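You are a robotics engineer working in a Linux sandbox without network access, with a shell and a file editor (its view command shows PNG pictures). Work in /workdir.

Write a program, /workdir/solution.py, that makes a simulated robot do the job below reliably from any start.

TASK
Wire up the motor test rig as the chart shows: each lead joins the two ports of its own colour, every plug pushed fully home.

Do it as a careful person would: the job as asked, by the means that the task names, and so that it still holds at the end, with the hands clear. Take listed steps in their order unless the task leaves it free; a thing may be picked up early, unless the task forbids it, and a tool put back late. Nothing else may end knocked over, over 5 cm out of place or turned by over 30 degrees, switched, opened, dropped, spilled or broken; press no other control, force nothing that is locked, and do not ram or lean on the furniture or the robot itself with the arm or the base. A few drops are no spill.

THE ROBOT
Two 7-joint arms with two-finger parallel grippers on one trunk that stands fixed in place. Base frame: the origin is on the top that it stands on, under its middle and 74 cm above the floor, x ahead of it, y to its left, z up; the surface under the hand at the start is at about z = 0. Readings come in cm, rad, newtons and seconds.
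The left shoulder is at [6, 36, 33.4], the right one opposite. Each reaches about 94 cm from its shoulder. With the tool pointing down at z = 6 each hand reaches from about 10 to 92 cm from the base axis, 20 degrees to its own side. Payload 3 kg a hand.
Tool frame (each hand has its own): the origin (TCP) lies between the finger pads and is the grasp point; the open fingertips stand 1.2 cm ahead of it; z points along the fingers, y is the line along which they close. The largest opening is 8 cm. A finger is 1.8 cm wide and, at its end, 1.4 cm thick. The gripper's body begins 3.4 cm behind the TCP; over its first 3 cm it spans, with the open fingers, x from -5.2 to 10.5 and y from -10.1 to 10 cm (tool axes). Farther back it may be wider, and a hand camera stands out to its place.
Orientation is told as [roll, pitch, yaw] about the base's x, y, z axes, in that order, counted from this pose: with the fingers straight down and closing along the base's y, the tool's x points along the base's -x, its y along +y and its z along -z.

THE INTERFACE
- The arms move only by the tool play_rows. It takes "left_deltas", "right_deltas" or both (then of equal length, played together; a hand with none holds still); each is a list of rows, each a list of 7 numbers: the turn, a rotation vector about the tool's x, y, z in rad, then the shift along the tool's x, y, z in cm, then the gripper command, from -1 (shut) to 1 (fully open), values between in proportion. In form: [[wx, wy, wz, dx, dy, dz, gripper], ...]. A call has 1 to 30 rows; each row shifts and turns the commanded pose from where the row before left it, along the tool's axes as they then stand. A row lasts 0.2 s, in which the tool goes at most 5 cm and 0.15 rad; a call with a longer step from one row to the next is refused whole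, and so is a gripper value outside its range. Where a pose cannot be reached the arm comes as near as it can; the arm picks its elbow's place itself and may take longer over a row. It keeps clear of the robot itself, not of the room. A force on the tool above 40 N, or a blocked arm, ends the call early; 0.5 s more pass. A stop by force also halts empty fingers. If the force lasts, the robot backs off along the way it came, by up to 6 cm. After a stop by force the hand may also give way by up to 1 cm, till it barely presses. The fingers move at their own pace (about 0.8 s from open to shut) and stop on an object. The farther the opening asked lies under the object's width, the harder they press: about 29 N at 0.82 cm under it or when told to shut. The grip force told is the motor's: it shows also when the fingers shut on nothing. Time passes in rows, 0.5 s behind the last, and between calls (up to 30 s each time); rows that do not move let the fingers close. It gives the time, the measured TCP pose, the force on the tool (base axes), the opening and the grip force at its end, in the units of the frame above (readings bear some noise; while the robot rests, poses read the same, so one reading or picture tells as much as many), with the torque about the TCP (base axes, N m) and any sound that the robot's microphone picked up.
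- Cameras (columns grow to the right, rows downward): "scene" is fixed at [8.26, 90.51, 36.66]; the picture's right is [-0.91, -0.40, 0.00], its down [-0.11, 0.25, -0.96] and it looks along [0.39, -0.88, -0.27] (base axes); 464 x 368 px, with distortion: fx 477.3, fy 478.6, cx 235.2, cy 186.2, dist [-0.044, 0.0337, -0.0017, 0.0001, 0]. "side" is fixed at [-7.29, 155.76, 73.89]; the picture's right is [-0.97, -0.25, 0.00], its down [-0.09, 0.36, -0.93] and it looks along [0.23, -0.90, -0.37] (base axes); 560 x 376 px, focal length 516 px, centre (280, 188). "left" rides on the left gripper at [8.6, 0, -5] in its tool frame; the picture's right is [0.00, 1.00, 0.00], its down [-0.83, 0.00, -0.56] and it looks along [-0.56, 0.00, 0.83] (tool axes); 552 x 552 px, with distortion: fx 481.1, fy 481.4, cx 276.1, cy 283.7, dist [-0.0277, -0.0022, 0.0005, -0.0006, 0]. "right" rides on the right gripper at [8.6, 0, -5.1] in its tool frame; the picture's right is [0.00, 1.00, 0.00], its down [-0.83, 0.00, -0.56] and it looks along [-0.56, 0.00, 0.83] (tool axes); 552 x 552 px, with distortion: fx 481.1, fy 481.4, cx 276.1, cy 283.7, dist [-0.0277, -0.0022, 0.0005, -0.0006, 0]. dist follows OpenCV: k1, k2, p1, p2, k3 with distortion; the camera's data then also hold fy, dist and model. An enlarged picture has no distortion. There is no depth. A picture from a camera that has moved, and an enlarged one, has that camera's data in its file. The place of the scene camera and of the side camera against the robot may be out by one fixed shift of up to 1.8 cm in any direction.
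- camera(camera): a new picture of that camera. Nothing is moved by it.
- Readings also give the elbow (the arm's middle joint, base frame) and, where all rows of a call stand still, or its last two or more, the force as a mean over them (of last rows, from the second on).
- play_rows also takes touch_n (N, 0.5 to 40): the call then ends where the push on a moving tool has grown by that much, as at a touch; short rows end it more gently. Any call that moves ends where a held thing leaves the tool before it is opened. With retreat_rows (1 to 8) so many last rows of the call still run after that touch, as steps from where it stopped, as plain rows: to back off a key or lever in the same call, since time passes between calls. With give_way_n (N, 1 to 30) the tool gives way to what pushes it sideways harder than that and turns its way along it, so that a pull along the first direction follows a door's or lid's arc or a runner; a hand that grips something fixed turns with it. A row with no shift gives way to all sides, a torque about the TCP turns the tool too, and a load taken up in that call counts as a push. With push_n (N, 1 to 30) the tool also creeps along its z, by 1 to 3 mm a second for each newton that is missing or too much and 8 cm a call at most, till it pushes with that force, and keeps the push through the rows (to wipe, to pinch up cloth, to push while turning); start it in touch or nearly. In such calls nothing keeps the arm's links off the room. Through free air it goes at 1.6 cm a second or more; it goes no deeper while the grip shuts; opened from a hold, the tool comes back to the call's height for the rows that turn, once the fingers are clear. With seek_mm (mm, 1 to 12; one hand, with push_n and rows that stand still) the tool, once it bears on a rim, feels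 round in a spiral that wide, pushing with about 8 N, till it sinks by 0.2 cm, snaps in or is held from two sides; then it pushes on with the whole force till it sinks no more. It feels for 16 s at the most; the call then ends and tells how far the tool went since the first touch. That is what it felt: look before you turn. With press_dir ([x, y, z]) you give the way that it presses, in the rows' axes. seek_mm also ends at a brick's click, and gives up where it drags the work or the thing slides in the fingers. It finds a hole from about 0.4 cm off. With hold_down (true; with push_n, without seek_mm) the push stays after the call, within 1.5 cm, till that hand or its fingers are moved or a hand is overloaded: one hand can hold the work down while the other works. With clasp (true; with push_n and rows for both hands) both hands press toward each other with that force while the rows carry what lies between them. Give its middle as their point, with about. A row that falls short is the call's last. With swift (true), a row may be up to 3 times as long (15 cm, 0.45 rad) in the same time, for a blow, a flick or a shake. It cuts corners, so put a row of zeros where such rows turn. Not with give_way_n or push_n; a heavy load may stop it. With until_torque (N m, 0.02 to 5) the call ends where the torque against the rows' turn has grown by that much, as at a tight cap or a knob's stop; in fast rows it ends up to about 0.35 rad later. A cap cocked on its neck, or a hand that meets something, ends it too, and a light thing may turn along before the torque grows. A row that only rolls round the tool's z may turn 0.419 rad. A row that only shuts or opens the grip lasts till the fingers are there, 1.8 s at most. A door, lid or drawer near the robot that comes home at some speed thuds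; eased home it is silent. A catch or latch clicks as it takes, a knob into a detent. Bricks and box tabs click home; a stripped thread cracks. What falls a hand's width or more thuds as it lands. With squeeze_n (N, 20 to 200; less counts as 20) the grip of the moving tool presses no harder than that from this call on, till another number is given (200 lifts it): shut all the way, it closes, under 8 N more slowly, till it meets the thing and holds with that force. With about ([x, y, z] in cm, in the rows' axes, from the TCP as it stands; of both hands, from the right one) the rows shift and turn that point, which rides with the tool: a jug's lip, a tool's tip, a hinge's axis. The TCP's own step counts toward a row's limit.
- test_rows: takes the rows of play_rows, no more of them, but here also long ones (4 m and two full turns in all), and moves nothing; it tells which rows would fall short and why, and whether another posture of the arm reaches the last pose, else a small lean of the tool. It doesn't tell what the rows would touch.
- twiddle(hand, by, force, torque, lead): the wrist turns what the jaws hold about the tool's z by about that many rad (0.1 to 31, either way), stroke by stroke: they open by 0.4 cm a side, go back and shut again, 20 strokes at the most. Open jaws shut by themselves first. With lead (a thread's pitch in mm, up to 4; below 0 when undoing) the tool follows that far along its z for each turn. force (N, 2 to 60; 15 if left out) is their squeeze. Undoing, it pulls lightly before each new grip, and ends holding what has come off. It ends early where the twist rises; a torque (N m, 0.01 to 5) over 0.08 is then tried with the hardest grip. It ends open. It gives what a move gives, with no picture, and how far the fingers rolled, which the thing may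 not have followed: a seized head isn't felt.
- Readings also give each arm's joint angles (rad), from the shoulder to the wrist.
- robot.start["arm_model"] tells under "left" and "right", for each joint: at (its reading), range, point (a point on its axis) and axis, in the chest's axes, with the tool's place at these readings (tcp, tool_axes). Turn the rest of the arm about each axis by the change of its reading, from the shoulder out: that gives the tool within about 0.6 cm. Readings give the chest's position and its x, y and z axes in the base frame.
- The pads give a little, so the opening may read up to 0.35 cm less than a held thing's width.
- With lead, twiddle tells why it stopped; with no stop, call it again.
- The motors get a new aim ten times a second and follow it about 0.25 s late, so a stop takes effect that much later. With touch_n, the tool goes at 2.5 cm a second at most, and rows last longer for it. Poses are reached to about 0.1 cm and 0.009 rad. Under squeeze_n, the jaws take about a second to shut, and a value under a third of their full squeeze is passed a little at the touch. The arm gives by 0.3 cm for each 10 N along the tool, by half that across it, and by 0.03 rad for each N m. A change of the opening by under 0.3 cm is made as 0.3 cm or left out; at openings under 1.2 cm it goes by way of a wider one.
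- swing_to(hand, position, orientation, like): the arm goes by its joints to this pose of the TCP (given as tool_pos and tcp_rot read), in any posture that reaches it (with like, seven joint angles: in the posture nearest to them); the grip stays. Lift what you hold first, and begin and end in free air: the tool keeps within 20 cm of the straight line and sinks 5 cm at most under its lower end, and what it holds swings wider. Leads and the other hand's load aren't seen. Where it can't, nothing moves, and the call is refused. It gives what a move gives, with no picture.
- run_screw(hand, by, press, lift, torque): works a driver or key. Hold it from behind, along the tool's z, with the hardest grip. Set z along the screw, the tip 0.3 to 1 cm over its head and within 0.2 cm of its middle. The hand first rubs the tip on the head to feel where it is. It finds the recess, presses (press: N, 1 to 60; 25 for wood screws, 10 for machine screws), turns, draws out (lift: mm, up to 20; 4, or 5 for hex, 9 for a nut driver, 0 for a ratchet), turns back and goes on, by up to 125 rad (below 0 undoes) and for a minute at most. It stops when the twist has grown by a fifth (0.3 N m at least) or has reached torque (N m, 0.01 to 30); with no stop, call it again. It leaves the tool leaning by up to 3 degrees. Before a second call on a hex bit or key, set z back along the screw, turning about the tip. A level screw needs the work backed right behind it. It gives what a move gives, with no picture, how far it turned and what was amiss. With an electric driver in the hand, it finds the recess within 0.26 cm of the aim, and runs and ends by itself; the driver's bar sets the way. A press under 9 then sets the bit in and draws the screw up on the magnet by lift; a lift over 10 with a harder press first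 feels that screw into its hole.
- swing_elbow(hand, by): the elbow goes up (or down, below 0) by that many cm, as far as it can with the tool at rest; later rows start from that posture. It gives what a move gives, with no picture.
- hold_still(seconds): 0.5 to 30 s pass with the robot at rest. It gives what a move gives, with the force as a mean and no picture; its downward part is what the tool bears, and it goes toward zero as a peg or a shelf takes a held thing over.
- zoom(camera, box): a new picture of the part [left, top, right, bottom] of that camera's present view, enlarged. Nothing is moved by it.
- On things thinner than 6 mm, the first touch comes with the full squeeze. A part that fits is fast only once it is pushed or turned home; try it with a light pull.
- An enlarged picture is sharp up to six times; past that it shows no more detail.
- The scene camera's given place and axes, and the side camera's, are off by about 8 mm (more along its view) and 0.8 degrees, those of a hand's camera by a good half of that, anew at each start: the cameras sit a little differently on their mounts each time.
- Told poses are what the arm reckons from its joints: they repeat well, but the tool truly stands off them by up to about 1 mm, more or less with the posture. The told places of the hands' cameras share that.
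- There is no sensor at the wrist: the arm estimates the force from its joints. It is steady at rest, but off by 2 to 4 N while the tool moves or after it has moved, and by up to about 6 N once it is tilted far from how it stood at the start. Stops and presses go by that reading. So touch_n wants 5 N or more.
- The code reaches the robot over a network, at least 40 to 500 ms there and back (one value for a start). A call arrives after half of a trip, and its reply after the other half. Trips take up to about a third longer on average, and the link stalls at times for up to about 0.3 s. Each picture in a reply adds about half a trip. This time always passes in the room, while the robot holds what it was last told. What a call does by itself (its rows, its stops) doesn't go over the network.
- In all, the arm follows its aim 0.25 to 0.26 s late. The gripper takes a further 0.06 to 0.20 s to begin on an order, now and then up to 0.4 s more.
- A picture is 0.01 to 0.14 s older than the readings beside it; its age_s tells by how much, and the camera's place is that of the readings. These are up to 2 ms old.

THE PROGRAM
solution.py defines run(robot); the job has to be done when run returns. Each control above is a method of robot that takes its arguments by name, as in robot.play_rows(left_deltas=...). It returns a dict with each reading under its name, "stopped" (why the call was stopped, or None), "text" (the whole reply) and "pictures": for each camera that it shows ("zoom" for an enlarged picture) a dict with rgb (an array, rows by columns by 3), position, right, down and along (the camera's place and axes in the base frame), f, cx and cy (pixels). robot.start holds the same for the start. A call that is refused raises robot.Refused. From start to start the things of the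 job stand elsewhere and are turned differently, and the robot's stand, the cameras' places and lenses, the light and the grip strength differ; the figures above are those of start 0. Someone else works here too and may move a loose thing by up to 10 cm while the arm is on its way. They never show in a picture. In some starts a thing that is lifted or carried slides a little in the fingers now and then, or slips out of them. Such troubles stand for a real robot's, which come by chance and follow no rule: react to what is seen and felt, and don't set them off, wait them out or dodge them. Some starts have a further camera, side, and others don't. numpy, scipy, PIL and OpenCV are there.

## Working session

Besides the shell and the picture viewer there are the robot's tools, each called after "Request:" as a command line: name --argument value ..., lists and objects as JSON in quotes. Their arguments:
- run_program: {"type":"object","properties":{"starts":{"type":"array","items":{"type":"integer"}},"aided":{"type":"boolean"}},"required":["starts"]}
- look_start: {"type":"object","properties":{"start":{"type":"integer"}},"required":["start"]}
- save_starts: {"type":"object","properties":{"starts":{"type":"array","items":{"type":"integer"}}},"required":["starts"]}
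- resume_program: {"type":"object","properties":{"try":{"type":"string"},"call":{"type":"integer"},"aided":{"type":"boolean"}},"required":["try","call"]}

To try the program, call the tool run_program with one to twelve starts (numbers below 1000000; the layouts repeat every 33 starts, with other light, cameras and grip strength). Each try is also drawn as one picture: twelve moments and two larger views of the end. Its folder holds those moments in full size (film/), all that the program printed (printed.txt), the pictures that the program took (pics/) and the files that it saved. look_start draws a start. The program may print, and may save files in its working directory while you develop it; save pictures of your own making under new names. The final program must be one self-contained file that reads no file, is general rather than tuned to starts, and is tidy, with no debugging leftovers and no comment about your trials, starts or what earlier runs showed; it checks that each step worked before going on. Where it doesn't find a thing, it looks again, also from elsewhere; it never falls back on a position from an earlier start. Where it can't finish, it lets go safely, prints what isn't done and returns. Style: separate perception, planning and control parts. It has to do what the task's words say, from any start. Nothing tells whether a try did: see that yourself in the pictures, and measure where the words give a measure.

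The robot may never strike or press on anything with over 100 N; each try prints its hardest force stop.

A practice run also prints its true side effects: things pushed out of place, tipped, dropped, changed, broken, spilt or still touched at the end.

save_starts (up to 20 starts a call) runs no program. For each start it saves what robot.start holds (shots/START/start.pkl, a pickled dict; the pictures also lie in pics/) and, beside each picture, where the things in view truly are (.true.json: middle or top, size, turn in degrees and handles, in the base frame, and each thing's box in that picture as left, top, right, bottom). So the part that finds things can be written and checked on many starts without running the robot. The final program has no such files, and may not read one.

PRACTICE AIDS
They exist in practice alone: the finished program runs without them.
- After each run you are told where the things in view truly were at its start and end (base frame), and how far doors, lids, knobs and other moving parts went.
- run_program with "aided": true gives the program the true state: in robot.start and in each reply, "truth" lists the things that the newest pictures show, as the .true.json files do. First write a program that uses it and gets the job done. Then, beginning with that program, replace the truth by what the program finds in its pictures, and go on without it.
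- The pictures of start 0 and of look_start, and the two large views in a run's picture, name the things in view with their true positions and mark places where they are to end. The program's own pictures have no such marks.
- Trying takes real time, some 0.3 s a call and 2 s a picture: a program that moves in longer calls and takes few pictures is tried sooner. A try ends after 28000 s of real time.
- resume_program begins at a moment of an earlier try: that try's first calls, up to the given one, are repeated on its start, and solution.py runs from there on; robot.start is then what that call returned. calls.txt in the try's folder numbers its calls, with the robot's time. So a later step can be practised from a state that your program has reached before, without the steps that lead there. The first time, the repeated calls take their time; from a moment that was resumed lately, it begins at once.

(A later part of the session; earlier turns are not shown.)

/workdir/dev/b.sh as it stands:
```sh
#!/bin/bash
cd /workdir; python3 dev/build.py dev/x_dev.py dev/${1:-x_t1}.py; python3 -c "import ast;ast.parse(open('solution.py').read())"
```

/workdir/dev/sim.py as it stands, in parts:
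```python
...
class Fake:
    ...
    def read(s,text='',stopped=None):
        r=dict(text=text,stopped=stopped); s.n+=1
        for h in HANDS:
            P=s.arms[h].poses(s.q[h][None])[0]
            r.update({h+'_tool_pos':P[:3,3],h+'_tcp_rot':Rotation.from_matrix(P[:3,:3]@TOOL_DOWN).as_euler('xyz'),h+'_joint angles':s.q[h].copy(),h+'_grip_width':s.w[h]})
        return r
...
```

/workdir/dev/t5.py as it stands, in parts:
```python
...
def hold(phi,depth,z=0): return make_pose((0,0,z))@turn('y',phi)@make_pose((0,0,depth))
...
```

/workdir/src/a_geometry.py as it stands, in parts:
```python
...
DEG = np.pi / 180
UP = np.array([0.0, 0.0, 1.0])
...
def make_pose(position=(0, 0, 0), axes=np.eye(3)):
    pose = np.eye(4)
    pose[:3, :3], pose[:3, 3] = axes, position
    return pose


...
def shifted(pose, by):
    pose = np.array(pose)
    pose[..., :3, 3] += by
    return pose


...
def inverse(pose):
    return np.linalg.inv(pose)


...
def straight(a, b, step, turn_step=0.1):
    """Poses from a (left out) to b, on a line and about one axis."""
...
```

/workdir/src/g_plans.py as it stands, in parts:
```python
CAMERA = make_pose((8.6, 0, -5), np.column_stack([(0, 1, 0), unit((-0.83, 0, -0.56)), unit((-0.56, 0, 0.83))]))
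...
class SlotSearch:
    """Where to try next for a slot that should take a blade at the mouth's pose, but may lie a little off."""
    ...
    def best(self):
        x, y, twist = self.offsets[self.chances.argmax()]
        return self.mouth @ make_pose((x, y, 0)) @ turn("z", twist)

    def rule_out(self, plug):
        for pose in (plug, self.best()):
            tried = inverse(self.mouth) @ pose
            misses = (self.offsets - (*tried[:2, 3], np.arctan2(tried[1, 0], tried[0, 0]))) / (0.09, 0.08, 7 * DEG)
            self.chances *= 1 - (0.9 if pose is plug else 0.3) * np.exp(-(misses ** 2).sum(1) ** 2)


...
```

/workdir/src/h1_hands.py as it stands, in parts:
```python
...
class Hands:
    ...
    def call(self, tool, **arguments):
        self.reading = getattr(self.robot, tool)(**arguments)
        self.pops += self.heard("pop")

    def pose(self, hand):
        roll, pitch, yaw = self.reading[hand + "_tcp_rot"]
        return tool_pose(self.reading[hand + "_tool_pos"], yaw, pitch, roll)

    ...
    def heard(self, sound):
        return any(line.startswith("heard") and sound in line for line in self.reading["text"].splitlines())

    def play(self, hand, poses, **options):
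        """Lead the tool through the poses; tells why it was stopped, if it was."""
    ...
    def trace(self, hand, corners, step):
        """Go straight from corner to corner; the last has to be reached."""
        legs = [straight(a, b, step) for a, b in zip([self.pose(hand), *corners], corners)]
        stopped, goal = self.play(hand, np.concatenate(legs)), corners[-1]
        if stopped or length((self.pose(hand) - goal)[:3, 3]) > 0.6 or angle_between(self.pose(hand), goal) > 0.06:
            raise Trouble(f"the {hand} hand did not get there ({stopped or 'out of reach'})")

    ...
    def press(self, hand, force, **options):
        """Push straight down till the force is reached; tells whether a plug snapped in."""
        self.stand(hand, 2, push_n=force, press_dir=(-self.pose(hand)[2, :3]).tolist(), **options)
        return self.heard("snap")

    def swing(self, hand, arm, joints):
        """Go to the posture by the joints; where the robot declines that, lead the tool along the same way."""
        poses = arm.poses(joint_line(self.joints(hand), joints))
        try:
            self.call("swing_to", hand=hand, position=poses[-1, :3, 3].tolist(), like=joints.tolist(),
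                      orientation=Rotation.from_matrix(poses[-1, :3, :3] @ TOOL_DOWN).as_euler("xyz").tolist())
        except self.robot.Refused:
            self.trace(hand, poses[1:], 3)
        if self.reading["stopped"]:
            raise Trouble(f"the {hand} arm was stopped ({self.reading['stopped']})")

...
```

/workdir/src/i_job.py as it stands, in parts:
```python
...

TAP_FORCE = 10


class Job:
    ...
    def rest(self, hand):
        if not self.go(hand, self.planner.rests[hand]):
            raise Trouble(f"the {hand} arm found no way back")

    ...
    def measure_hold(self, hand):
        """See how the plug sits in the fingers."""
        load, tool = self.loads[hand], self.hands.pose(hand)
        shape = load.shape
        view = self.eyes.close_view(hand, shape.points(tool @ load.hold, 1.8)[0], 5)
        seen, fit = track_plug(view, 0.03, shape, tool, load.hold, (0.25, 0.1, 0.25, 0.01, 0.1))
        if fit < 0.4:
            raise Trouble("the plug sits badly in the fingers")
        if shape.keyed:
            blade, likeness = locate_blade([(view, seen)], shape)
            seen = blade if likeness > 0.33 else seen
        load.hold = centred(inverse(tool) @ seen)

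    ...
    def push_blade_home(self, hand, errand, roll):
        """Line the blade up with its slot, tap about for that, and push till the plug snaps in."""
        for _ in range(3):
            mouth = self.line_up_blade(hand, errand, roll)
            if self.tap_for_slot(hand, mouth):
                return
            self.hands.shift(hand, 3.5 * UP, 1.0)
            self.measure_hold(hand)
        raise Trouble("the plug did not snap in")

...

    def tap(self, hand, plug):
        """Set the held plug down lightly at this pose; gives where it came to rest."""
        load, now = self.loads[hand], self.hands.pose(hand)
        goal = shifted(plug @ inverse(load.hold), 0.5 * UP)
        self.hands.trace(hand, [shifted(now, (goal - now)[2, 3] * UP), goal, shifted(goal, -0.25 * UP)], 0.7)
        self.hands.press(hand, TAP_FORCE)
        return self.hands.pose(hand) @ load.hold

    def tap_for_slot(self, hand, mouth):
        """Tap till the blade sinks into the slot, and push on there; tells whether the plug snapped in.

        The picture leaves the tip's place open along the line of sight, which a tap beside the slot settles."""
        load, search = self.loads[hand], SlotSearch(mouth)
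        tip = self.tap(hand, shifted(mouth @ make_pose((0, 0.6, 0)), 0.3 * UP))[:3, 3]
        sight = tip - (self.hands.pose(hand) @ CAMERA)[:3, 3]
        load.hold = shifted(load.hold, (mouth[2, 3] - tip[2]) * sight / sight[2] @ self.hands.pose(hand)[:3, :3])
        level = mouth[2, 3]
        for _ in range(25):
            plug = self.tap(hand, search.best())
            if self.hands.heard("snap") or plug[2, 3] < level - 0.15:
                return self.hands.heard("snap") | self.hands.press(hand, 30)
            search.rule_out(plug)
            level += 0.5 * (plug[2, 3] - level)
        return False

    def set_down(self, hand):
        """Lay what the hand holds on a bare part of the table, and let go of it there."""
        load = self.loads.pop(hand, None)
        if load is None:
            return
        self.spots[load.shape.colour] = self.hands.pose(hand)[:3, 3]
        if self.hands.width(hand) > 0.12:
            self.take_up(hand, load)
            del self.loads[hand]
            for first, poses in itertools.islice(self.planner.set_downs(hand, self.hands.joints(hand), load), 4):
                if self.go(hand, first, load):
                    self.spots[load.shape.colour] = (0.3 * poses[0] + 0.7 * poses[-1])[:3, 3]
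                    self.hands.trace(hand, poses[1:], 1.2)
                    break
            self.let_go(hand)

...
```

```bash
cd /workdir && python3 - <<'EOF'
import re
p='src/i_job.py'; s=open(p).read()
a=s.index('    def tap(self, hand, plug):'); b=s.index('    def set_down(self, hand):')
s=s[:a]+'''    def tap(self, hand, plug):
        """Set the held plug down lightly at this pose; gives where it came to rest."""
        load, now = self.loads[hand], self.hands.pose(hand)
        goal = plug @ inverse(load.hold)
        self.hands.trace(hand, [shifted(now, ((goal - now)[2, 3] + 0.5) * UP), shifted(goal, 0.5 * UP),
                                shifted(goal, 0.3 * UP)], 0.7)
        self.hands.touch(hand, shifted(goal, -0.9 * UP))
        return self.hands.pose(hand) @ load.hold

    def tap_for_slot(self, hand, mouth):
        """Tap till the blade sinks into the slot; tells whether it did.

        The picture leaves the tip's place open along the line of sight, which a tap beside the slot settles."""
        load, search = self.loads[hand], SlotSearch(mouth)
        tip = self.tap(hand, shifted(mouth @ make_pose((0, 0.6, 0)), 0.3 * UP))[:3, 3]
        sight = tip - (self.hands.pose(hand) @ CAMERA)[:3, 3]
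        load.hold = shifted(load.hold, (mouth[2, 3] - tip[2]) * sight / sight[2] @ self.hands.pose(hand)[:3, :3])
        level = mouth[2, 3]
        for _ in range(25):
            plug = self.tap(hand, search.best())
            if plug[2, 3] < level - 0.2:
                return True
            search.rule_out(plug)
            level += 0.5 * (plug[2, 3] - level)
        return False

    def rock_home(self, hand):
        """Push on a blade that has entered its slot, rocking it where it binds; tells whether it snapped in."""
        tip, leaning, snapped = self.loads[hand].hold[:3, 3], np.zeros(3), self.hands.heard("snap")
        for lean in np.array(ROCKING) * DEG:
            if snapped:
                break
            snapped, leaning = self.hands.rock(hand, 24, lean - leaning, tip), lean
        return self.hands.press(hand, 30, seek_mm=1) or snapped

'''+s[b:]
s=s.replace('''            if self.tap_for_slot(hand, mouth):
                return
''','''            if self.tap_for_slot(hand, mouth) and self.rock_home(hand):
                return
''')
s=s.replace('TAP_FORCE = 10\n','''# The leans about the tool's axes, in degrees, through which a binding blade is rocked.
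ROCKING = ((0, 0, 0), (0, 4, 0), (0, -4, 0), (3, 0, 3), (-3, 0, -3), (0, 9, 0), (0, -9, 0), (-3, 0, 5), (3, 0, -5), (0, 0, 0))
''')
s=s.replace("(0.25, 0.1, 0.25, 0.01, 0.1))","(0.25, 0.1, 0.25, 0.01, 0.01 if shape.keyed else 0.1))")
open(p,'w').write(s)
p='src/h1_hands.py'; s=open(p).read()
s=s.replace('''    def swing(self''','''    def touch(self, hand, goal):
        """Go slowly toward the goal till the hand meets something."""
        self.play(hand, straight(self.pose(hand), goal, 0.08), touch_n=8)

    def rock(self, hand, force, spin, pivot):
        """Keep pushing while the tool turns about a point in its frame; tells whether a plug snapped in."""
        grip = self.opening[hand] / 4 - 1
        rows = [[*(spin / 5).tolist(), 0, 0, 0, grip]] * 5 + [[0, 0, 0, 0, 0, 0, grip]] * 3
        self.call("play_rows", **{hand + "_deltas": rows}, push_n=force, about=pivot.tolist())
        return self.heard("snap")

    def swing(self''')
open(p,'w').write(s)
EOF
dev/b.sh x_t2; cat dev/env.py; cat dev/sim.py
```

```text
import sys,glob,pickle,json,time
for _p in sorted(glob.glob('/workdir/src/*.py')): exec(compile(open(_p).read(),_p,'exec'))
np.set_printoptions(precision=2,suppress=True,linewidth=170)
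def start(k): return pickle.load(open(f'/workdir/shots/{k}/start.pkl','rb'))
def loadpic(path):
    c=json.load(open(path[:-4]+'.json')); c['rgb']=cv2.imread(path)[:,:,::-1].copy(); return c
def survey(k):
    return pickle.load(open(sorted(glob.glob(f'/workdir/runs/*_start{k}/survey.pkl'))[-1],'rb'))
def save(ims,cols,path='/workdir/dev/a.png',scale=1):
    h=max(i.shape[0] for i in ims); w=max(i.shape[1] for i in ims); out=[]
    for i in ims:
        if i.ndim==2: i=np.dstack([i]*3)
        o=np.zeros((h+2,w+2,3),np.uint8); o[:i.shape[0],:i.shape[1]]=np.clip(i,0,255); out.append(o)
    while len(out)%cols: out.append(out[0]*0)
    a=np.vstack([np.hstack(out[i:i+cols]) for i in range(0,len(out),cols)])
    cv2.imwrite(path,cv2.resize(a,None,fx=scale,fy=scale,interpolation=cv2.INTER_AREA)[:,:,::-1])
def own_balls(tool,opening):
    b=finger_balls(opening); return apply(tool,b[:,:3]),b[:,3]+0.15
CAL=pickle.load(open('/workdir/dev/cal.pkl','rb'))
def views_of(k,tags=('over',)):
    L=survey(k); P={h:Palette(View(p,CAL[k][h][0],own_balls(T,8)),CAL[k][h][1]) for t,h,p,_,T in L if t=='mid'}
    return [View(p,CAL[k][h][0],own_balls(T,8),P[h]) for t,h,p,_,T in L if t in tags]
def true_plugs(k):
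    T={}
    for l in survey(k):
        for t in l[3]:
            if t['name'].endswith('plug'): T[(t['name'],tuple(t['centre']))]=t
    return list(T.values())

def room_of(k,V=None):
    room=Room(); room.rig=CAL[k]['left'][1]; F=Floor()
    for v in (V or views_of(k))[::-1]: F.take_in(v,room)
    room.chart=find_chart(F); return room,F
def draw_plug(im,v,sh,pose,S=1,col=(255,0,255)):
    for rings in ([(sh.pin,sh.radius),(sh.shoulder,sh.radius),(sh.neck,.25)],[(0.05,.13),(.2,.2),(sh.pin,.2)]):
        p,_=outline(v,pose,rings); u=(v.project(apply(pose,p))+.5)*S-.5
        for x in u: cv2.circle(im,np.round(x).astype(int).tolist(),1,col,-1)
def unpack(d):
    P=None
    if d['palette']: P=Palette.__new__(Palette); P.__dict__.update(d['palette'])
    R=d['pose']; pic=dict(rgb=cv2.imdecode(d['jpg'],1)[:,:,::-1],position=R[:3,3],right=R[:3,0],down=R[:3,1],along=R[:3,2],f=d['focal'][0],fy=d['focal'][1],cx=d['centre'][0],cy=d['centre'][1],dist=d['dist'])
    return View(pic,np.eye(4),d['balls'],P)
def rundir(x=None):
    import os
    L=sorted(glob.glob(f'/workdir/runs/*_start{x}' if x is not None and '_' not in str(x) else f'/workdir/runs/{x or "*"}'),key=os.path.getmtime); return L[-1]
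def fits_of(x=None): return pickle.load(open(rundir(x)+'/fits.pkl','rb'))
exec(open('/workdir/dev/env.py').read())
import io,contextlib,traceback,collections
class Fake:
    class Refused(Exception): pass
    def __init__(s,k):
        s.start=start(k); s.arms={h:Arm(s.start,h) for h in HANDS}; s.q={h:np.array(s.start[h+'_joint angles']) for h in HANDS}; s.w={h:8. for h in HANDS}; s.n=0
    def read(s,text='',stopped=None):
        r=dict(text=text,stopped=stopped); s.n+=1
        for h in HANDS:
            P=s.arms[h].poses(s.q[h][None])[0]
            r.update({h+'_tool_pos':P[:3,3],h+'_tcp_rot':Rotation.from_matrix(P[:3,:3]@TOOL_DOWN).as_euler('xyz'),h+'_joint angles':s.q[h].copy(),h+'_grip_width':s.w[h]})
        return r
    def swing_to(s,hand,like,**k): s.q[hand]=np.array(like); return s.read()
    def play_rows(s,**k):
        h='left' if 'left_deltas' in k else 'right'; A=s.arms[h]; P=A.poses(s.q[h][None])[0]
        for r in k[h+'_deltas']:
            P=P@make_pose(r[3:6],Rotation.from_rotvec(r[:3]).as_matrix()); s.q[h]=np.clip(A.follow(s.q[h][None],P)[0][0],A.low,A.high); s.w[h]=max((r[6]+1)*4,1.05)
        return s.read('heard: snap' if 'push_n' in k else '')
class SimJob(Job):
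    def __init__(s,k,seed=0):
        s.k=k; s.rng=np.random.default_rng(seed*100+k); Job.__init__(s,Fake(k)); s.eyes.close_view=lambda *a:None
        C=pickle.load(open(f'/workdir/dev/cache/{k}.pkl','rb')); s.room.rig=C['rig']; s.room.chart=C['chart']; s.rigs={h:C['rig'] for h in HANDS}
        s.floor.seen=C['seen']; s.floor.shares=C['shares']; s.true=C['sighted']
        for c in('black','white'): s.floor.shares[c]*=s.room.rig_distance(s.floor.points)>0.6
        outward=np.argsort(-length(PORT_PLACES-(0,3,0))); s.ports={c:[p for p in outward if PORTS[p][0]==c] for c in COLOURS}
        s.spots={c:PlugShape(c).centre(s.true[c][0][1]) for c in COLOURS}; s.log=[]
    def study_rig(s):
        for h in HANDS: s.hands.robot.q[h]=s.planner.rests[h]
        s.hands.reading=s.hands.robot.read()
    def survey(s): pass
    def check_ports(s): s.hands.pops=0
    def look_for(s,e):
        spot=s.spots[e.shape.colour]; hand='left' if spot[1]>0 else 'right'; s.rest(other(hand)); s.hands.fingers(hand,8)
        if not s.look_at(hand,spot*(1,1,0),34): print('no look',spot)
        return hand,s.true[e.shape.colour]
    def measure_hold(s,*a): pass
    def scatter(s,shape,port,ang):
        foot=s.room.port(port)*(1,1,0)
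        for _ in range(50):
            a=ang+s.rng.uniform(-35,35)*DEG; r=np.clip(s.rng.normal(11.5,2),6,16); m=foot+r*flat(a); sl=s.rng.uniform(0,33)*DEG*(s.rng.random()<.5)
            m[2]=s.room.floor_height(m)+.55+2.2*np.sin(sl); p=lying_poses(m,[a+s.rng.normal(0,.5)],shape,sl*SL)[0]@turn('z',s.rng.uniform(0,np.pi)*shape.keyed)
            if s.room.distance(shape.points(p,0.3,2,4)).min()>0.1: break
        s.true[shape.colour]=[(1,p)]; s.spots[shape.colour]=m
    def lay_down(s,hand,e,ways):
        w=Job.lay_down(s,hand,e,ways)
        if w is not None:
            d=s.spots[e.shape.colour]-s.room.port(e.port); ang=np.arctan2(d[1],d[0]); s.log.append((e.shape.colour,round(ang/DEG)%360)); s.scatter(e.shape,e.port,ang)
        return w
    def set_down(s,hand):
        load=s.loads.get(hand); Job.set_down(s,hand)
        if load:
            c=load.shape.colour; m=s.spots[c]*(1,1,0); print('  set down',c,m[:2].round())
            if load.anchor is None:
                a=s.rng.uniform(0,6.3); s.true[c]=[(1,lying_poses(m+d*flat(a+1.57)+.55*UP,[a],load.shape)[0]) for d in(-2,2)]
            else:
                d=m-load.anchor; s.scatter(load.shape,[p for p in s.ports[c] if p in s.room.seated][0],np.arctan2(d[1],d[0]))
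SL=1 if lying_poses(np.zeros(3),[0.],PlugShape('red'),.3)[0][2,2]<0 else -1
fit_plug=lambda v,d,sh,g,*a:(g,[1])
track_plug=lambda v,d,sh,t,h,s:(t@h,1)
locate_resting_plug=lambda v,sh,g,room:(g,1)
resting_roll=lambda *a:0.
locate_blade=lambda S,sh:(S[0][1],1)
locate_discs=lambda v,p,r:p
def simulate(k,seed=0):
    t=time.process_time(); j=SimJob(k,seed); o=io.StringIO(); j.ROUNDS=1
    with contextlib.redirect_stdout(o):
        try: j.wire_up()
        except Exception: traceback.print_exc(file=o)
    return j,o.getvalue().splitlines(),time.process_time()-t
if __name__=='__main__' and sys.argv[0].endswith('sim.py'):
    for a in sys.argv[1:]:
        k,_,seed=a.partition(':'); j,L,t=simulate(int(k),int(seed or 0))
        print(a,len(j.room.seated),f'{t:.0f}s',' '.join(f'{c[:2]}{b}' for c,b in j.log),'|',' / '.join(l.replace(' lead','').replace('no plug can be taken where it lies','NG').replace('the hands cannot meet','MEET') for l in L),flush=True)
```

Request:
run_program --starts '[0,2,4,5,8,9]'

```text
start 0: the program ran to its end; ended at 627 s after 384 calls; force stops 1, the hardest at 40 N; side effects: white lead is still touched; picture: runs/046_start0/film.png
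truly, at the start (base frame, cm): red lead middle [49.9, 33.1, 0.3]; red plug middle [45.2, 26.7, 0.6], turned 162.0 degrees; red plug middle [49.3, 25.2, 0.6], turned 162.0 degrees; black lead middle [37.0, 29.1, 0.3]; black plug middle [32.7, 22.3, 0.6], turned 165.0 degrees; black plug middle [37.0, 21.1, 0.6], turned 166.0 degrees; blue lead middle [42.1, -22.8, 0.3]; yellow lead middle [35.1, -25.2, 0.3]; yellow plug middle [30.8, -18.5, 0.6], turned -162.0 degrees; yellow plug middle [35.0, -17.2, 0.6], turned -162.0 degrees; orange lead middle [27.0, -19.9, 0.3]; orange plug middle [20.6, -15.2, 0.6], turned -140.0 degrees; orange plug middle [24.0, -12.4, 0.6], turned -140.0 degrees; white lead middle [23.7, 34.5, 0.3]; white plug middle [21.5, 27.1, 0.6], turned -129.0 degrees; white plug middle [25.9, 27.1, 0.6], turned -163.0 degrees
truly, at the end (base frame, cm): red lead middle [49.9, 33.1, 0.3]; red plug middle [45.2, 26.7, 0.6], turned 162.0 degrees; red plug middle [49.3, 25.2, 0.6], turned 162.0 degrees; black lead middle [37.0, 29.1, 0.3]; black plug middle [32.7, 22.3, 0.6], turned 165.0 degrees; black plug middle [37.0, 21.1, 0.6], turned 166.0 degrees; blue lead middle [42.1, -22.8, 0.3]; blue plug middle [39.4, -15.3, 0.6], turned -174.0 degrees; blue plug middle [43.7, -15.0, 0.6], turned -174.0 degrees; yellow lead middle [35.1, -25.2, 0.3]; yellow plug middle [30.8, -18.5, 0.6], turned -162.0 degrees; yellow plug middle [35.0, -17.2, 0.6], turned -162.0 degrees; orange lead middle [27.0, -19.9, 0.3]; orange plug middle [20.6, -15.2, 0.6], turned -140.0 degrees; orange plug middle [24.0, -12.4, 0.6], turned -140.0 degrees; white lead middle [41.7, 36.1, 39.1]
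1 cpu 35 #333 white: plug did not snap in / #373 white: no plug can be taken where it lies / #379 white: grasp missed

start 2: the program ran to its end; ended at 645 s after 335 calls; force stops 0; side effects: none; picture: runs/046_start2/film.png
truly, at the start (base frame, cm): red lead middle [49.3, 29.7, 0.3]; red plug middle [44.3, 23.5, 0.6], turned 159.0 degrees; red plug middle [48.4, 21.8, 0.6], turned 159.0 degrees; black lead middle [32.0, 28.4, 0.3]; black plug middle [32.6, 20.4, 0.6], turned -158.0 degrees; black plug middle [36.7, 21.9, 0.6], turned -158.0 degrees; blue lead middle [40.9, -22.2, 0.3]; blue plug middle [43.7, -14.7, 0.6], turned 177.0 degrees; yellow lead middle [31.9, -27.1, 0.3]; yellow plug middle [32.7, -19.2, 0.6], turned 160.0 degrees; yellow plug middle [36.8, -20.8, 0.6], turned 160.0 degrees; orange lead middle [8.2, -18.5, 0.3]; orange plug middle [11.0, -11.1, 0.6], turned 145.0 degrees; orange plug middle [14.5, -13.7, 0.6], turned 145.0 degrees; white lead middle [24.3, 33.9, 0.3]; white plug middle [20.3, 27.3, 0.6], turned -144.0 degrees
truly, at the end (base frame, cm): red lead middle [49.3, 29.7, 0.3]; red plug middle [44.3, 23.5, 0.6], turned 159.0 degrees; red plug middle [48.4, 21.8, 0.6], turned 159.0 degrees; black lead middle [32.0, 28.4, 0.3]; black plug middle [32.6, 20.4, 0.6], turned -158.0 degrees; black plug middle [36.7, 21.9, 0.6], turned -158.0 degrees; blue lead middle [40.9, -22.2, 0.3]; blue plug middle [39.3, -14.4, 0.6], turned 178.0 degrees; blue plug middle [43.7, -14.7, 0.6], turned 177.0 degrees; yellow lead middle [31.9, -27.1, 0.3]; yellow plug middle [32.7, -19.2, 0.6], turned 160.0 degrees; yellow plug middle [36.8, -20.8, 0.6], turned 160.0 degrees; orange lead middle [8.2, -18.5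, 0.3]; orange plug middle [11.0, -11.1, 0.6], turned 145.0 degrees; orange plug middle [14.5, -13.7, 0.6], turned 145.0 degrees; white lead middle [23.9, 8.0, 1.9]
1 cpu 29 #201 white: no plug can be taken where it lies / #286 white: no plug can be taken where it lies / #333 white: no plug can be taken where it lies

start 4: the program ran to its end; ended at 1072 s after 593 calls; force stops 0; side effects: none; picture: runs/046_start4/film.png
truly, at the start (base frame, cm): red lead middle [39.4, 29.4, 0.3]; red plug middle [40.5, 21.6, 0.6], turned -153.0 degrees; red plug middle [44.6, 23.4, 0.6], turned -153.0 degrees; black lead middle [31.4, 32.9, 0.3]; black plug middle [29.5, 25.1, 0.6], turned -176.0 degrees; black plug middle [33.9, 25.3, 0.6], turned -175.0 degrees; blue lead middle [55.3, -20.6, 0.3]; blue plug middle [50.1, -14.4, 0.6], turned -154.0 degrees; blue plug middle [54.1, -12.6, 0.6], turned -154.0 degrees; yellow lead middle [39.1, -27.3, 0.3]; yellow plug middle [33.7, -21.5, 0.6], turned -152.0 degrees; yellow plug middle [37.6, -19.5, 0.6], turned -152.0 degrees; orange lead middle [22.4, -19.0, 0.3]; orange plug middle [18.3, -12.2, 0.6], turned -163.0 degrees; orange plug middle [22.6, -11.1, 0.6], turned -163.0 degrees; white lead middle [18.7, 20.8, 0.3]
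truly, at the end (base frame, cm): red lead middle [39.4, 29.4, 0.3]; red plug middle [40.5, 21.6, 0.6], turned -153.0 degrees; red plug middle [44.6, 23.4, 0.6], turned -153.0 degrees; black lead middle [31.4, 32.9, 0.3]; black plug middle [29.5, 25.1, 0.6], turned -176.0 degrees; black plug middle [33.9, 25.3, 0.6], turned -175.0 degrees; blue lead middle [55.3, -20.6, 0.3]; blue plug middle [50.1, -14.4, 0.6], turned -154.0 degrees; blue plug middle [54.1, -12.6, 0.6], turned -154.0 degrees; yellow lead middle [39.1, -27.3, 0.3]; yellow plug middle [33.7, -21.5, 0.6], turned -152.0 degrees; yellow plug middle [37.6, -19.5, 0.6], turned -152.0 degrees; orange lead middle [22.4, -19.0, 0.3]; orange plug middle [18.3, -12.2, 0.6], turned -163.0 degrees; orange plug middle [22.6, -11.1, 0.6], turned -163.0 degrees; white lead middle [29.1, 5.7, 6.5]
2 cpu 40 #257 white: no plug can be taken where it lies / #522 white: plug did not snap in

start 5: the program ran to its end; ended at 1105 s after 627 calls; force stops 0; side effects: none; picture: runs/046_start5/film.png
truly, at the start (base frame, cm): red lead middle [40.8, 29.5, 0.3]; red plug middle [40.0, 21.6, 0.6], turned -167.0 degrees; red plug middle [44.4, 22.4, 0.6], turned -167.0 degrees; black lead middle [33.8, 30.1, 0.3]; black plug middle [31.2, 22.5, 0.6], turned 179.0 degrees; black plug middle [35.6, 22.3, 0.6], turned 180.0 degrees; blue lead middle [43.0, -29.9, 0.3]; blue plug middle [39.7, -22.6, 0.6], turned -169.0 degrees; blue plug middle [44.0, -22.0, 0.6], turned -170.0 degrees; yellow lead middle [22.6, -19.9, 0.3]; yellow plug middle [18.4, -12.9, 0.6], turned -174.0 degrees; yellow plug middle [22.8, -12.9, 0.6], turned -177.0 degrees; orange lead middle [20.5, -32.0, 0.3]; orange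 plug middle [20.1, -24.1, 0.6], turned 170.0 degrees; orange plug middle [24.4, -25.1, 0.6], turned -178.0 degrees; white lead middle [24.6, 18.2, 0.3]
truly, at the end (base frame, cm): red lead middle [40.8, 29.5, 0.3]; red plug middle [40.0, 21.6, 0.6], turned -167.0 degrees; red plug middle [44.4, 22.4, 0.6], turned -167.0 degrees; black lead middle [33.8, 30.1, 0.3]; black plug middle [31.2, 22.5, 0.6], turned 179.0 degrees; black plug middle [35.6, 22.3, 0.6], turned 180.0 degrees; blue lead middle [43.0, -29.9, 0.3]; blue plug middle [39.7, -22.6, 0.6], turned -169.0 degrees; blue plug middle [44.0, -22.0, 0.6], turned -170.0 degrees; yellow lead middle [22.6, -19.9, 0.3]; yellow plug middle [18.4, -12.9, 0.6], turned -174.0 degrees; yellow plug middle [22.8, -12.9, 0.6], turned -177.0 degrees; orange lead middle [20.5, -32.0, 0.3]; orange plug middle [20.1, -24.1, 0.6], turned 170.0 degrees; orange plug middle [24.4, -25.1, 0.6], turned -178.0 degrees; white lead middle [29.4, -0.8, 8.5]
2 cpu 43 #327 white: plug did not snap in / #560 white: plug did not snap in

start 8: the program ran to its end; ended at 435 s after 253 calls; force stops 0; side effects: none; picture: runs/046_start8/film.png
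truly, at the start (base frame, cm): red lead middle [44.4, 34.8, 0.3]; red plug middle [40.0, 28.2, 0.6], turned 165.0 degrees; red plug middle [44.2, 26.8, 0.6], turned 165.0 degrees; black lead middle [32.8, 34.2, 0.3]; black plug middle [31.6, 26.3, 0.6], turned -171.0 degrees; black plug middle [36.0, 26.9, 0.6], turned -170.0 degrees; blue lead middle [50.8, -24.5, 0.3]; blue plug middle [48.4, -16.9, 0.6], turned -145.0 degrees; yellow lead middle [35.7, -29.1, 0.3]; yellow plug middle [31.1, -22.6, 0.6], turned -159.0 degrees; yellow plug middle [35.3, -21.1, 0.6], turned -159.0 degrees; orange lead middle [23.7, -19.5, 0.3]; orange plug middle [17.4, -14.5, 0.6], turned -142.0 degrees; orange plug middle [21.0, -12.0, 0.6], turned -143.0 degrees; white lead middle [25.6, 26.9, 0.3]; white plug middle [19.2, 22.5, 0.6], turned -169.0 degrees
truly, at the end (base frame, cm): red lead middle [44.4, 34.8, 0.3]; red plug middle [40.0, 28.2, 0.6], turned 165.0 degrees; red plug middle [44.2, 26.8, 0.6], turned 165.0 degrees; black lead middle [32.8, 34.2, 0.3]; black plug middle [31.6, 26.3, 0.6], turned -171.0 degrees; black plug middle [36.0, 26.9, 0.6], turned -170.0 degrees; blue lead middle [50.8, -24.5, 0.3]; blue plug middle [44.8, -19.3, 0.6], turned -144.0 degrees; blue plug middle [48.4, -16.9, 0.6], turned -145.0 degrees; yellow lead middle [35.7, -29.1, 0.3]; yellow plug middle [31.1, -22.6, 0.6], turned -159.0 degrees; yellow plug middle [35.3, -21.1, 0.6], turned -159.0 degrees; orange lead middle [23.7, -19.5, 0.3]; orange plug middle [17.4, -14.5, 0.6], turned -142.0 degrees; orange plug middle [21.0, -12.0, 0.6], turned -143.0 degrees; white lead middle [29.6, 6.5, 8.1]
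2 cpu 27

start 9: the program ran to its end; ended at 648 s after 397 calls; force stops 0; side effects: none; picture: runs/046_start9/film.png
truly, at the start (base frame, cm): red lead middle [45.2, 30.4, 0.3]; red plug middle [40.6, 24.0, 0.6], turned 163.0 degrees; red plug middle [44.7, 22.5, 0.6], turned 163.0 degrees; black lead middle [33.8, 32.9, 0.3]; black plug middle [30.5, 25.6, 0.6], turned 173.0 degrees; black plug middle [34.8, 25.0, 0.6], turned 174.0 degrees; blue lead middle [41.8, -29.0, 0.3]; blue plug middle [42.9, -21.6, 0.6], turned 156.0 degrees; blue plug middle [45.2, -21.8, 0.6], turned 171.0 degrees; yellow lead middle [34.9, -26.1, 0.3]; yellow plug middle [32.1, -18.3, 0.6], turned -170.0 degrees; yellow plug middle [36.6, -18.6, 0.6], turned -174.0 degrees; orange lead middle [20.7, -20.9, 0.3]; orange plug middle [16.7, -13.9, 0.6], turned -164.0 degrees; orange plug middle [21.0, -12.9, 0.6], turned -165.0 degrees; white lead middle [18.2, 20.9, 0.3]
truly, at the end (base frame, cm): red lead middle [45.2, 30.4, 0.3]; red plug middle [40.6, 24.0, 0.6], turned 163.0 degrees; red plug middle [44.7, 22.5, 0.6], turned 163.0 degrees; black lead middle [33.8, 32.9, 0.3]; black plug middle [30.5, 25.6, 0.6], turned 173.0 degrees; black plug middle [34.8, 25.0, 0.6], turned 174.0 degrees; blue lead middle [41.8, -29.0, 0.3]; blue plug middle [42.9, -21.6, 0.6], turned 156.0 degrees; blue plug middle [45.2, -21.8, 0.6], turned 171.0 degrees; yellow lead middle [34.9, -26.1, 0.3]; yellow plug middle [32.1, -18.3, 0.6], turned -170.0 degrees; yellow plug middle [36.6, -18.6, 0.6], turned -174.0 degrees; orange lead middle [20.7, -20.9, 0.3]; orange plug middle [16.7, -13.9, 0.6], turned -164.0 degrees; orange plug middle [21.0, -12.9, 0.6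], turned -165.0 degrees; white lead middle [31.5, 2.9, 5.7]
2 cpu 36 #333 white: plug did not snap in
```

```bash
cd /workdir && for k in 0 5; do grep -E "tap want|push_n|TROUBLE|> (line_up|connect)|fit [0-9]+ (blade|hold)" runs/046_start$k/log.txt | cut -c1-150 | sed 's/stopped in row.*//' | head -75; echo; done
```

```text
> connect white>9 cpu 13
   fit 3 hold white [32.74 24.32 27.93] slope -23 moved [-0.13 -0.05 -0.09] [-0.    0.01] roll 0 fit 0.6
   fit 4 blade white [32.72 24.31 27.87] slope -23 moved [-0.05  0.02  0.04] [0. 0.] roll -5 fit 0.36
> line_up_blade left white>9 . cpu 19
   fit 5 blade white [27.16  3.2   6.89] slope -90 moved [ 0.08  0.02 -0.06] [ 0. -0.] roll 2 fit 0.29
   #95 tap want [-0.01 -0.55] got [ 0.02 -0.54 -0.26] tw 0 F [ 1. -0.  3.] 
   #97 tap want [-0.01  0.05] got [-0.08  0.07  0.39] tw 0 F [0. 1. 2.] 
   #98 t146 play l [27.33  3.36  4.61] [  0   0 -93] w 1.1 F [ 0.  2. 23.] {'push_n': 24, 'about': [-0.16451038037381166, -0.017236926731047337, 3.436
   #99 t163 play l [27.31  3.34  4.59] [  0   0 -93] w 1.1 F [2. 3. 8.] {'push_n': 30, 'seek_mm': 1}  
> connect white>8 cpu 20
   fit 9 hold white [33.24 -5.35 11.41] slope -42 moved [-0.08  0.09 -0.14] [0. 0.] roll 0 fit 0.68
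   fit 10 blade white [33.24 -5.35 11.41] slope -42 moved [0. 0. 0.] [-0. -0.] roll -38 fit 0.37
> line_up_blade left white>8 . cpu 25
   fit 11 blade white [32.71  3.5   7.28] slope -90 moved [-0.1  -0.06  0.01] [0. 0.] roll -3 fit 0.28
   #152 tap want [-0.    0.58] got [-0.01  0.65 -0.28] tw 0 F [ 0. -0.  2.] 
   #154 tap want [-0.   -0.02] got [-0.01 -0.01  0.13] tw 0 F [1. 0. 3.] 
   #156 tap want [ 0.04 -0.1 ] got [ 0.01 -0.1   0.15] tw 0 F [-0.  0.  4.] 
   #158 tap want [0.08 0.06] got [0.13 0.05 0.02] tw 0 F [-0.  0.  1.] 
   #160 tap want [-0.08  0.06] got [-0.08  0.05 -0.  ] tw 0 F [-1.  1.  1.] 
   #162 tap want [-0.12 -0.06] got [-0.12 -0.07  0.05] tw 0 F [ 1. -2.  3.] 
   #164 tap want [ 0.12 -0.06] got [ 0.06 -0.05  0.17] tw 0 F [1. 1. 3.] 
   #166 tap want [-0.   0.1] got [-0.    0.04  0.16] tw 0 F [1. 0. 4.] 
   #168 tap want [-0.04 -0.18] got [-0.   -0.17  0.01] tw 0 F [-0.  0.  1.] 
   #170 tap want [-0.    0.14] got [-0.06  0.16  0.16] tw 0 F [0. 1. 4.] 
   #172 tap want [ 0.12 -0.14] got [ 0.13 -0.09  0.02] tw 0 F [-0.  0.  2.] 
   #174 tap want [-0.2   0.02] got [-0.23  0.03  0.02] tw 0 F [0. 0. 1.] 
   #176 tap want [0.08 0.14] got [0.09 0.17 0.06] tw 0 F [0. 0. 1.] 
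   #178 tap want [-0.12 -0.18] got [-0.18 -0.17  0.03] tw 0 F [0. 0. 0.] 
   #180 tap want [-0.04 -0.06] got [-0.04 -0.04  0.05] tw -6 F [-0. -0.  2.] 
   #182 tap want [ 0.2  -0.02] got [ 0.19 -0.09  0.06] tw 0 F [0. 0. 3.] 
   #184 tap want [-0.04 -0.06] got [0.02 0.02 0.04] tw 6 F [ 0. -1.  2.] 
   #186 tap want [ 0.08 -0.22] got [ 0.05 -0.19  0.06] tw 0 F [1. 1. 2.] 
   #188 tap want [-0.16  0.14] got [-0.22  0.13  0.06] tw 0 F [-0. -0.  4.] 
   #190 tap want [0.08 0.02] got [0.08 0.03 0.05] tw -6 F [1. 0. 2.] 
   #192 tap want [-0.08 -0.14] got [-0.05 -0.17  0.05] tw 6 F [ 1. -0.  2.] 
   #194 tap want [-0.12  0.02] got [-0.17  0.08  0.06] tw 6 F [1. 0. 2.] 
   #196 tap want [ 0.12 -0.02] got [ 0.22 -0.07  0.06] tw 6 F [0. 0. 3.] 
   #198 tap want [-0.08 -0.14] got [-0.17 -0.13  0.05] tw -6 F [2. 0. 2.] 
   #200 tap want [-0.12  0.02] got [-0.1   0.05  0.07] tw -6 F [-0. -0.  2.] 
   #202 tap want [-0.24 -0.06] got [-0.22 -0.06  0.09] tw 0 F [ 1. -2.  2.] 
   fit 12 hold white [32.56  3.34  8.45] slope -90 moved [-0.08 -0.12 -0.26] [-0. -0.] roll 0 fit 0.44
   fit 13 blade white [32.44  3.67  8.66] slope -90 moved [ 0.32 -0.12 -0.21] [-0.  0.] roll 7 fit 0.29
> line_up_blade left white>8 . cpu 27
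   fit 14 blade white [32.46  3.71  7.51] slope -90 moved [ 0.09 -0.31 -0.2 ] [-0.  0.] roll 9 fit 0.32
   #216 tap want [-0.02  0.56] got [-0.01  0.65 -0.4 ] tw 0 F [-1.  1.  2.] 
   #218 tap want [-0.02 -0.04] got [-0.03 -0.13  0.15] tw 0 F [1. 0. 4.] 
   #220 tap want [-0.02 -0.  ] got [0.   0.09 0.02] tw 0 F [0. 0. 2.] 
   #222 tap want [ 0.06 -0.04] got [ 0.03 -0.12  0.21] tw 0 F [-0. -0.  4.] 
   #224 tap want [-0.1  -0.04] got [-0.09 -0.03  0.16] tw 0 F [-1. -0.  4.] 
   #226 tap want [ 0.06 -0.  ] got [-0.    0.    0.26] tw 0 F [ 1. -1.  3.] 
   #228 tap want [-0.1   0.08] got [-0.04  0.1   0.27] tw 0 F [0. 0. 3.] 
   #230 tap want [-0.14 -0.12] got [-0.11 -0.13  0.11] tw 0 F [-0.  1.  2.] 
   #232 tap want [ 0.14 -0.08] got [ 0.1  -0.06  0.1 ] tw 0 F [1. 0. 1.] 
   #234 tap want [0.1  0.04] got [0.14 0.08 0.17] tw 0 F [ 0. -1.  2.] 
   #236 tap want [-0.18  0.04] got [-0.13  0.1   0.25] tw 0 F [ 2. -0.  4.] 
   #238 tap want [ 0.06 -0.2 ] got [ 0.03 -0.26  0.1 ] tw 0 F [ 1. -1.  2.] 
   #240 tap want [-0.22 -0.04] got [-0.24  0.07  0.19] tw 0 F [0. 0. 1.] 
   #242 tap want [-0.1  -0.24] got [-0.06 -0.31  0.11] tw 0 F [ 1. -0.  2.] 
   #244 tap want [ 0.14 -0.16] got [ 0.15 -0.17  0.1 ] tw 0 F [1. 0. 4.] 
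   #246 tap want [-0.02 -0.08] got [-0.02 -0.05  0.12] tw 6 F [ 1. -1.  2.] 
   #248 tap want [-0.22 -0.04] got [-0.18  0.09  0.19] tw 0 F [1. 0. 2.] 
   #250 tap want [-0.02 -0.08] got [ 0.03 -0.13  0.14] tw -6 F [ 1. -0.  3.] 
   #252 tap want [0.06 0.16] got [0.04 0.18 0.21] tw 0 F [ 1. -1.  2.] 
   #254 tap want [ 0.18 -0.  ] got [0.16 0.01 0.18] tw 0 F [ 0. -2.  1.] 
   #256 tap want [-0.22 -0.16] got [-0.22 -0.17  0.12] tw 0 F [3. 1. 1.] 
   #258 tap want [-0.06  0.04] got [-0.06  0.07  0.29] tw -6 F [ 2. -1.  4.] 
   #260 tap want [-0.06 -0.2 ] got [-0.13 -0.28  0.09] tw 3 F [ 1. -1.  2.] 
   #262 tap want [-0.1   0.04] got [-0.04  0.06  0.26] tw 6 F [-0.  0.  3.] 
   #264 tap want [0.06 0.04] got [0.07 0.1  0.21] tw -6 F [ 1. -0.  1.] 
   #266 tap want [-0.14 -0.04] got [-0.16 -0.08  0.16] tw -6 F [-0.  0.  2.] 
   fit 15 hold white [32.69  3.45  8.13] slope -90 moved [-0.05  0.03 -0.  ] [0. 0.] roll 0 fit 0.57
   fit 16 blade white [33.2   3.52  7.82] slope -90 moved [0.01 0.52 0.31] [0. 0.] roll 6 fit 0.27
> line_up_blade left white>8 . cpu 29
   fit 17 blade white [32.46  3.61  7.47] slope -90 moved [ 0.08 -0.29 -0.2 ] [0. 0.] roll 2 fit 0.18
   #280 tap want [-0.02  0.56] got [-0.03  0.61 -0.06] tw 0 F [ 0. -1.  3.] 

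> connect white>9 cpu 13
   fit 3 hold white [28.47 19.36 24.8 ] slope -21 moved [-0.18  0.   -0.1 ] [ 0. -0.] roll 0 fit 0.75
   fit 4 blade white [28.45 19.36 24.81] slope -21 moved [0.   0.02 0.01] [-0.  0.] roll 0 fit 0.44
> line_up_blade left white>9 . cpu 18
   fit 5 blade white [27.77 -1.54  6.6 ] slope -90 moved [0.06 0.33 0.15] [-0.  0.] roll 1 fit 0.36
   #91 tap want [-0.18  0.69] got [-0.22  0.77  0.11] tw 0 F [-0. -1.  0.] 
   #93 tap want [-0.18  0.09] got [-0.24  0.08  0.31] tw 0 F [ 1. -0. -1.] 
   #94 t161 play l [27.28 -1.95  4.43] [   0    0 -119] w 1.05 F [-3.  4. 22.] {'push_n': 24, 'about': [0.19313877726500359, 0.2474097737241563, 3.237
   #95 t178 play l [27.28 -1.96  4.43] [   0    0 -118] w 1.05 F [-1.  3.  8.] {'push_n': 30, 'seek_mm': 1}  
> connect white>8 cpu 19
   fit 9 hold white [26.63 -7.73 14.98] slope -26 moved [-0.05 -0.04  0.05] [ 0. -0.] roll 0 fit 0.69
   fit 10 blade white [26.58 -7.75 15.  ] slope -26 moved [ 0.04 -0.03  0.03] [-0.  0.] roll -27 fit 0.41
> line_up_blade right white>8 . cpu 25
   fit 11 blade white [32.93 -1.56  7.18] slope -90 moved [ 0.12 -0.08  0.06] [0. 0.] roll 15 fit 0.24
   #147 tap want [ 0.  -0.6] got [ 0.07 -0.57 -0.02] tw 0 F [2. 1. 2.] 
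   #149 tap want [0. 0.] got [-0.07 -0.03 -0.  ] tw 0 F [3. 2. 1.] 
   #151 tap want [0.   0.08] got [0.04 0.12 0.09] tw 0 F [0. 3. 2.] 
   #153 tap want [ 0.04 -0.08] got [-0.01 -0.09  0.  ] tw 0 F [0. 3. 0.] 
   #155 tap want [0.08 0.  ] got [0.09 0.09 0.08] tw 0 F [2. 1. 3.] 
   #157 tap want [-0.08  0.08] got [-0.08 -0.01  0.  ] tw 0 F [2. 3. 2.] 
   #159 tap want [ 0.12 -0.04] got [0.14 0.06 0.08] tw 0 F [1. 3. 2.] 
   #161 tap want [-0.08  0.08] got [-0.02  0.09  0.06] tw 0 F [1. 2. 2.] 
   #163 tap want [0.04 0.  ] got [-0.01 -0.03  0.04] tw 0 F [-1.  1. -0.] 
   #165 tap want [-0.12 -0.12] got [-0.1  -0.1   0.01] tw 0 F [ 2.  1. -1.] 
   #167 tap want [ 0.12 -0.12] got [ 0.16 -0.16  0.01] tw 0 F [2. 2. 0.] 
   #169 tap want [-0.16  0.04] got [-0.22  0.09  0.03] tw 0 F [0. 2. 1.] 
   #171 tap want [ 0.  -0.2] got [-0.02 -0.2   0.02] tw 0 F [1. 2. 2.] 
   #173 tap want [ 0.12 -0.04] got [ 0.15 -0.02  0.01] tw 0 F [ 0. -0.  4.] 
   #175 tap want [-0.04  0.2 ] got [-0.05  0.19  0.06] tw 0 F [2. 1. 3.] 
   #177 tap want [-0.2  -0.04] got [-0.15 -0.04  0.02] tw 0 F [0. 1. 2.] 
   #179 tap want [0.08 0.2 ] got [0.07 0.18 0.08] tw 0 F [0. 2. 1.] 
   #181 tap want [0.04 0.  ] got [0.14 0.12 0.08] tw 6 F [ 2.  2. -0.] 
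   #183 tap want [0.04 0.  ] got [-0.02 -0.11  0.01] tw -6 F [0. 1. 2.] 
   #185 tap want [ 0.08 -0.12] got [ 0.08 -0.06  0.01] tw 3 F [0. 0. 1.] 
   #187 tap want [-0.12  0.12] got [-0.1   0.14  0.07] tw -3 F [0. 2. 2.] 
   #189 tap want [-0.12  0.04] got [-0.11  0.03  0.03] tw 6 F [3. 1. 1.] 
   #191 tap want [0.24 0.  ] got [ 0.24 -0.06  0.03] tw 0 F [1. 5. 3.] 
   #193 tap want [0.04 0.  ] got [0.07 0.05 0.03] tw -6 F [1. 3. 1.] 
   #195 tap want [ 0.08 -0.12] got [ 0.11 -0.15  0.03] tw -6 F [-0. -0.  3.] 
   #197 tap want [0.04 0.04] got [0.03 0.03 0.03] tw 6 F [-1.  2.  1.] 
   fit 12 hold white [32.83 -1.53  8.34] slope -90 moved [ 0.1   0.09 -0.14] [ 0. -0.] roll 0 fit 0.61
   fit 13 blade white [32.79 -1.64  8.26] slope -90 moved [0.11 0.03 0.07] [-0.  0.] roll -23 fit 0.38
> line_up_blade right white>8 . cpu 27
   fit 14 blade white [33.06 -1.48  7.31] slope -89 moved [ 0.02 -0.15 -0.02] [ 0. -0.] roll 22 fit 0.22
   #211 tap want [-0.  -0.6] got [ 0.07 -0.64 -0.06] tw 0 F [2. 1. 2.] 
   #213 tap want [-0.  0.] got [-0.02  0.01 -0.01] tw 0 F [1. 2. 1.] 
   #215 tap want [ 0.04 -0.08] got [ 0.05 -0.08 -0.01] tw 0 F [-1.  3. -1.] 
   #217 tap want [0.08 0.04] got [0.06 0.03 0.03] tw 0 F [ 0.  1. -1.] 
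   #219 tap want [-0.08 -0.08] got [-0.08 -0.08 -0.  ] tw 0 F [0. 3. 2.] 
   #221 tap want [-0.    0.12] got [0.04 0.19 0.09] tw 0 F [-0.  2.  1.] 
   #223 tap want [-0.12  0.04] got [-0.15  0.03  0.01] tw 0 F [0. 2. 3.] 
   #225 tap want [-0.04  0.12] got [-0.01  0.1  -0.  ] tw 0 F [-0.  3.  2.] 
   #227 tap want [ 0.16 -0.04] got [ 0.09 -0.05  0.  ] tw 0 F [1. 2. 1.] 
   #229 tap want [-0.   -0.16] got [ 0.03 -0.17 -0.02] tw 0 F [2. 1. 1.] 
   #231 tap want [0.12 0.12] got [0.11 0.15 0.07] tw 0 F [1. 2. 1.] 
   #233 tap want [-0.12  0.12] got [-0.17  0.16  0.04] tw 0 F [-1.  2.  1.] 
   #235 tap want [0.16 0.04] got [0.2  0.03 0.01] tw 0 F [0. 1. 2.] 
   #237 tap want [-0.2  -0.08] got [-0.22 -0.12  0.01] tw 0 F [-1.  1.  2.] 
   #239 tap want [-0.08 -0.2 ] got [-0.07 -0.18  0.  ] tw 0 F [-0.  1.  0.] 
   #241 tap want [ 0.16 -0.16] got [ 0.11 -0.07  0.  ] tw 0 F [0. 2. 2.] 
   #243 tap want [-0.   -0.04] got [ 0.05 -0.09  0.  ] tw 6 F [0. 2. 1.] 
   #245 tap want [-0.   -0.04] got [-0.03 -0.05  0.  ] tw -6 F [-0.  2.  1.] 
   #247 tap want [-0.08  0.04] got [-0.08  0.08  0.01] tw 6 F [2. 2. 2.] 
   #249 tap want [-0.08  0.08] got [-0.13  0.18  0.07] tw -6 F [3. 1. 2.] 
   #251 tap want [0.08 0.08] got [0.07 0.03 0.01] tw 6 F [2. 1. 2.] 
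   #253 tap want [0.08 0.08] got [0.15 0.06 0.01] tw -6 F [ 0.  2. -2.] 
   #255 tap want [-0.08  0.2 ] got [-0.13  0.2   0.07] tw 3 F [0. 3. 1.] 
   #257 tap want [-0.12 -0.04] got [-0.14 -0.08  0.01] tw 6 F [2. 1. 2.] 
   #259 tap want [ 0.16 -0.16] got [ 0.13 -0.1  -0.01] tw 0 F [1. 2. 1.] 
   #261 tap want [-0.16 -0.04] got [-0.11 -0.07  0.01] tw -6 F [ 0.  1. -0.] 
   fit 15 hold white [32.67 -1.64  8.41] slope -90 moved [ 0.02  0.18 -0.19] [ 0. -0.] roll 0 fit 0.62
   fit 16 blade white [32.66 -1.76  8.34] slope -90 moved [0.11 0.03 0.07] [-0.  0.] roll -24 fit 0.44
> line_up_blade right white>8 . cpu 29
   fit 17 blade white [33.24 -1.59  7.24] slope -90 moved [ 0.2  -0.32  0.05] [-0.  0.] roll 53 fit 0.2
   #275 tap want [-0.01 -0.59] got [ 0.01 -0.5  -0.08] tw 0 F [3. 1. 3.] 
```

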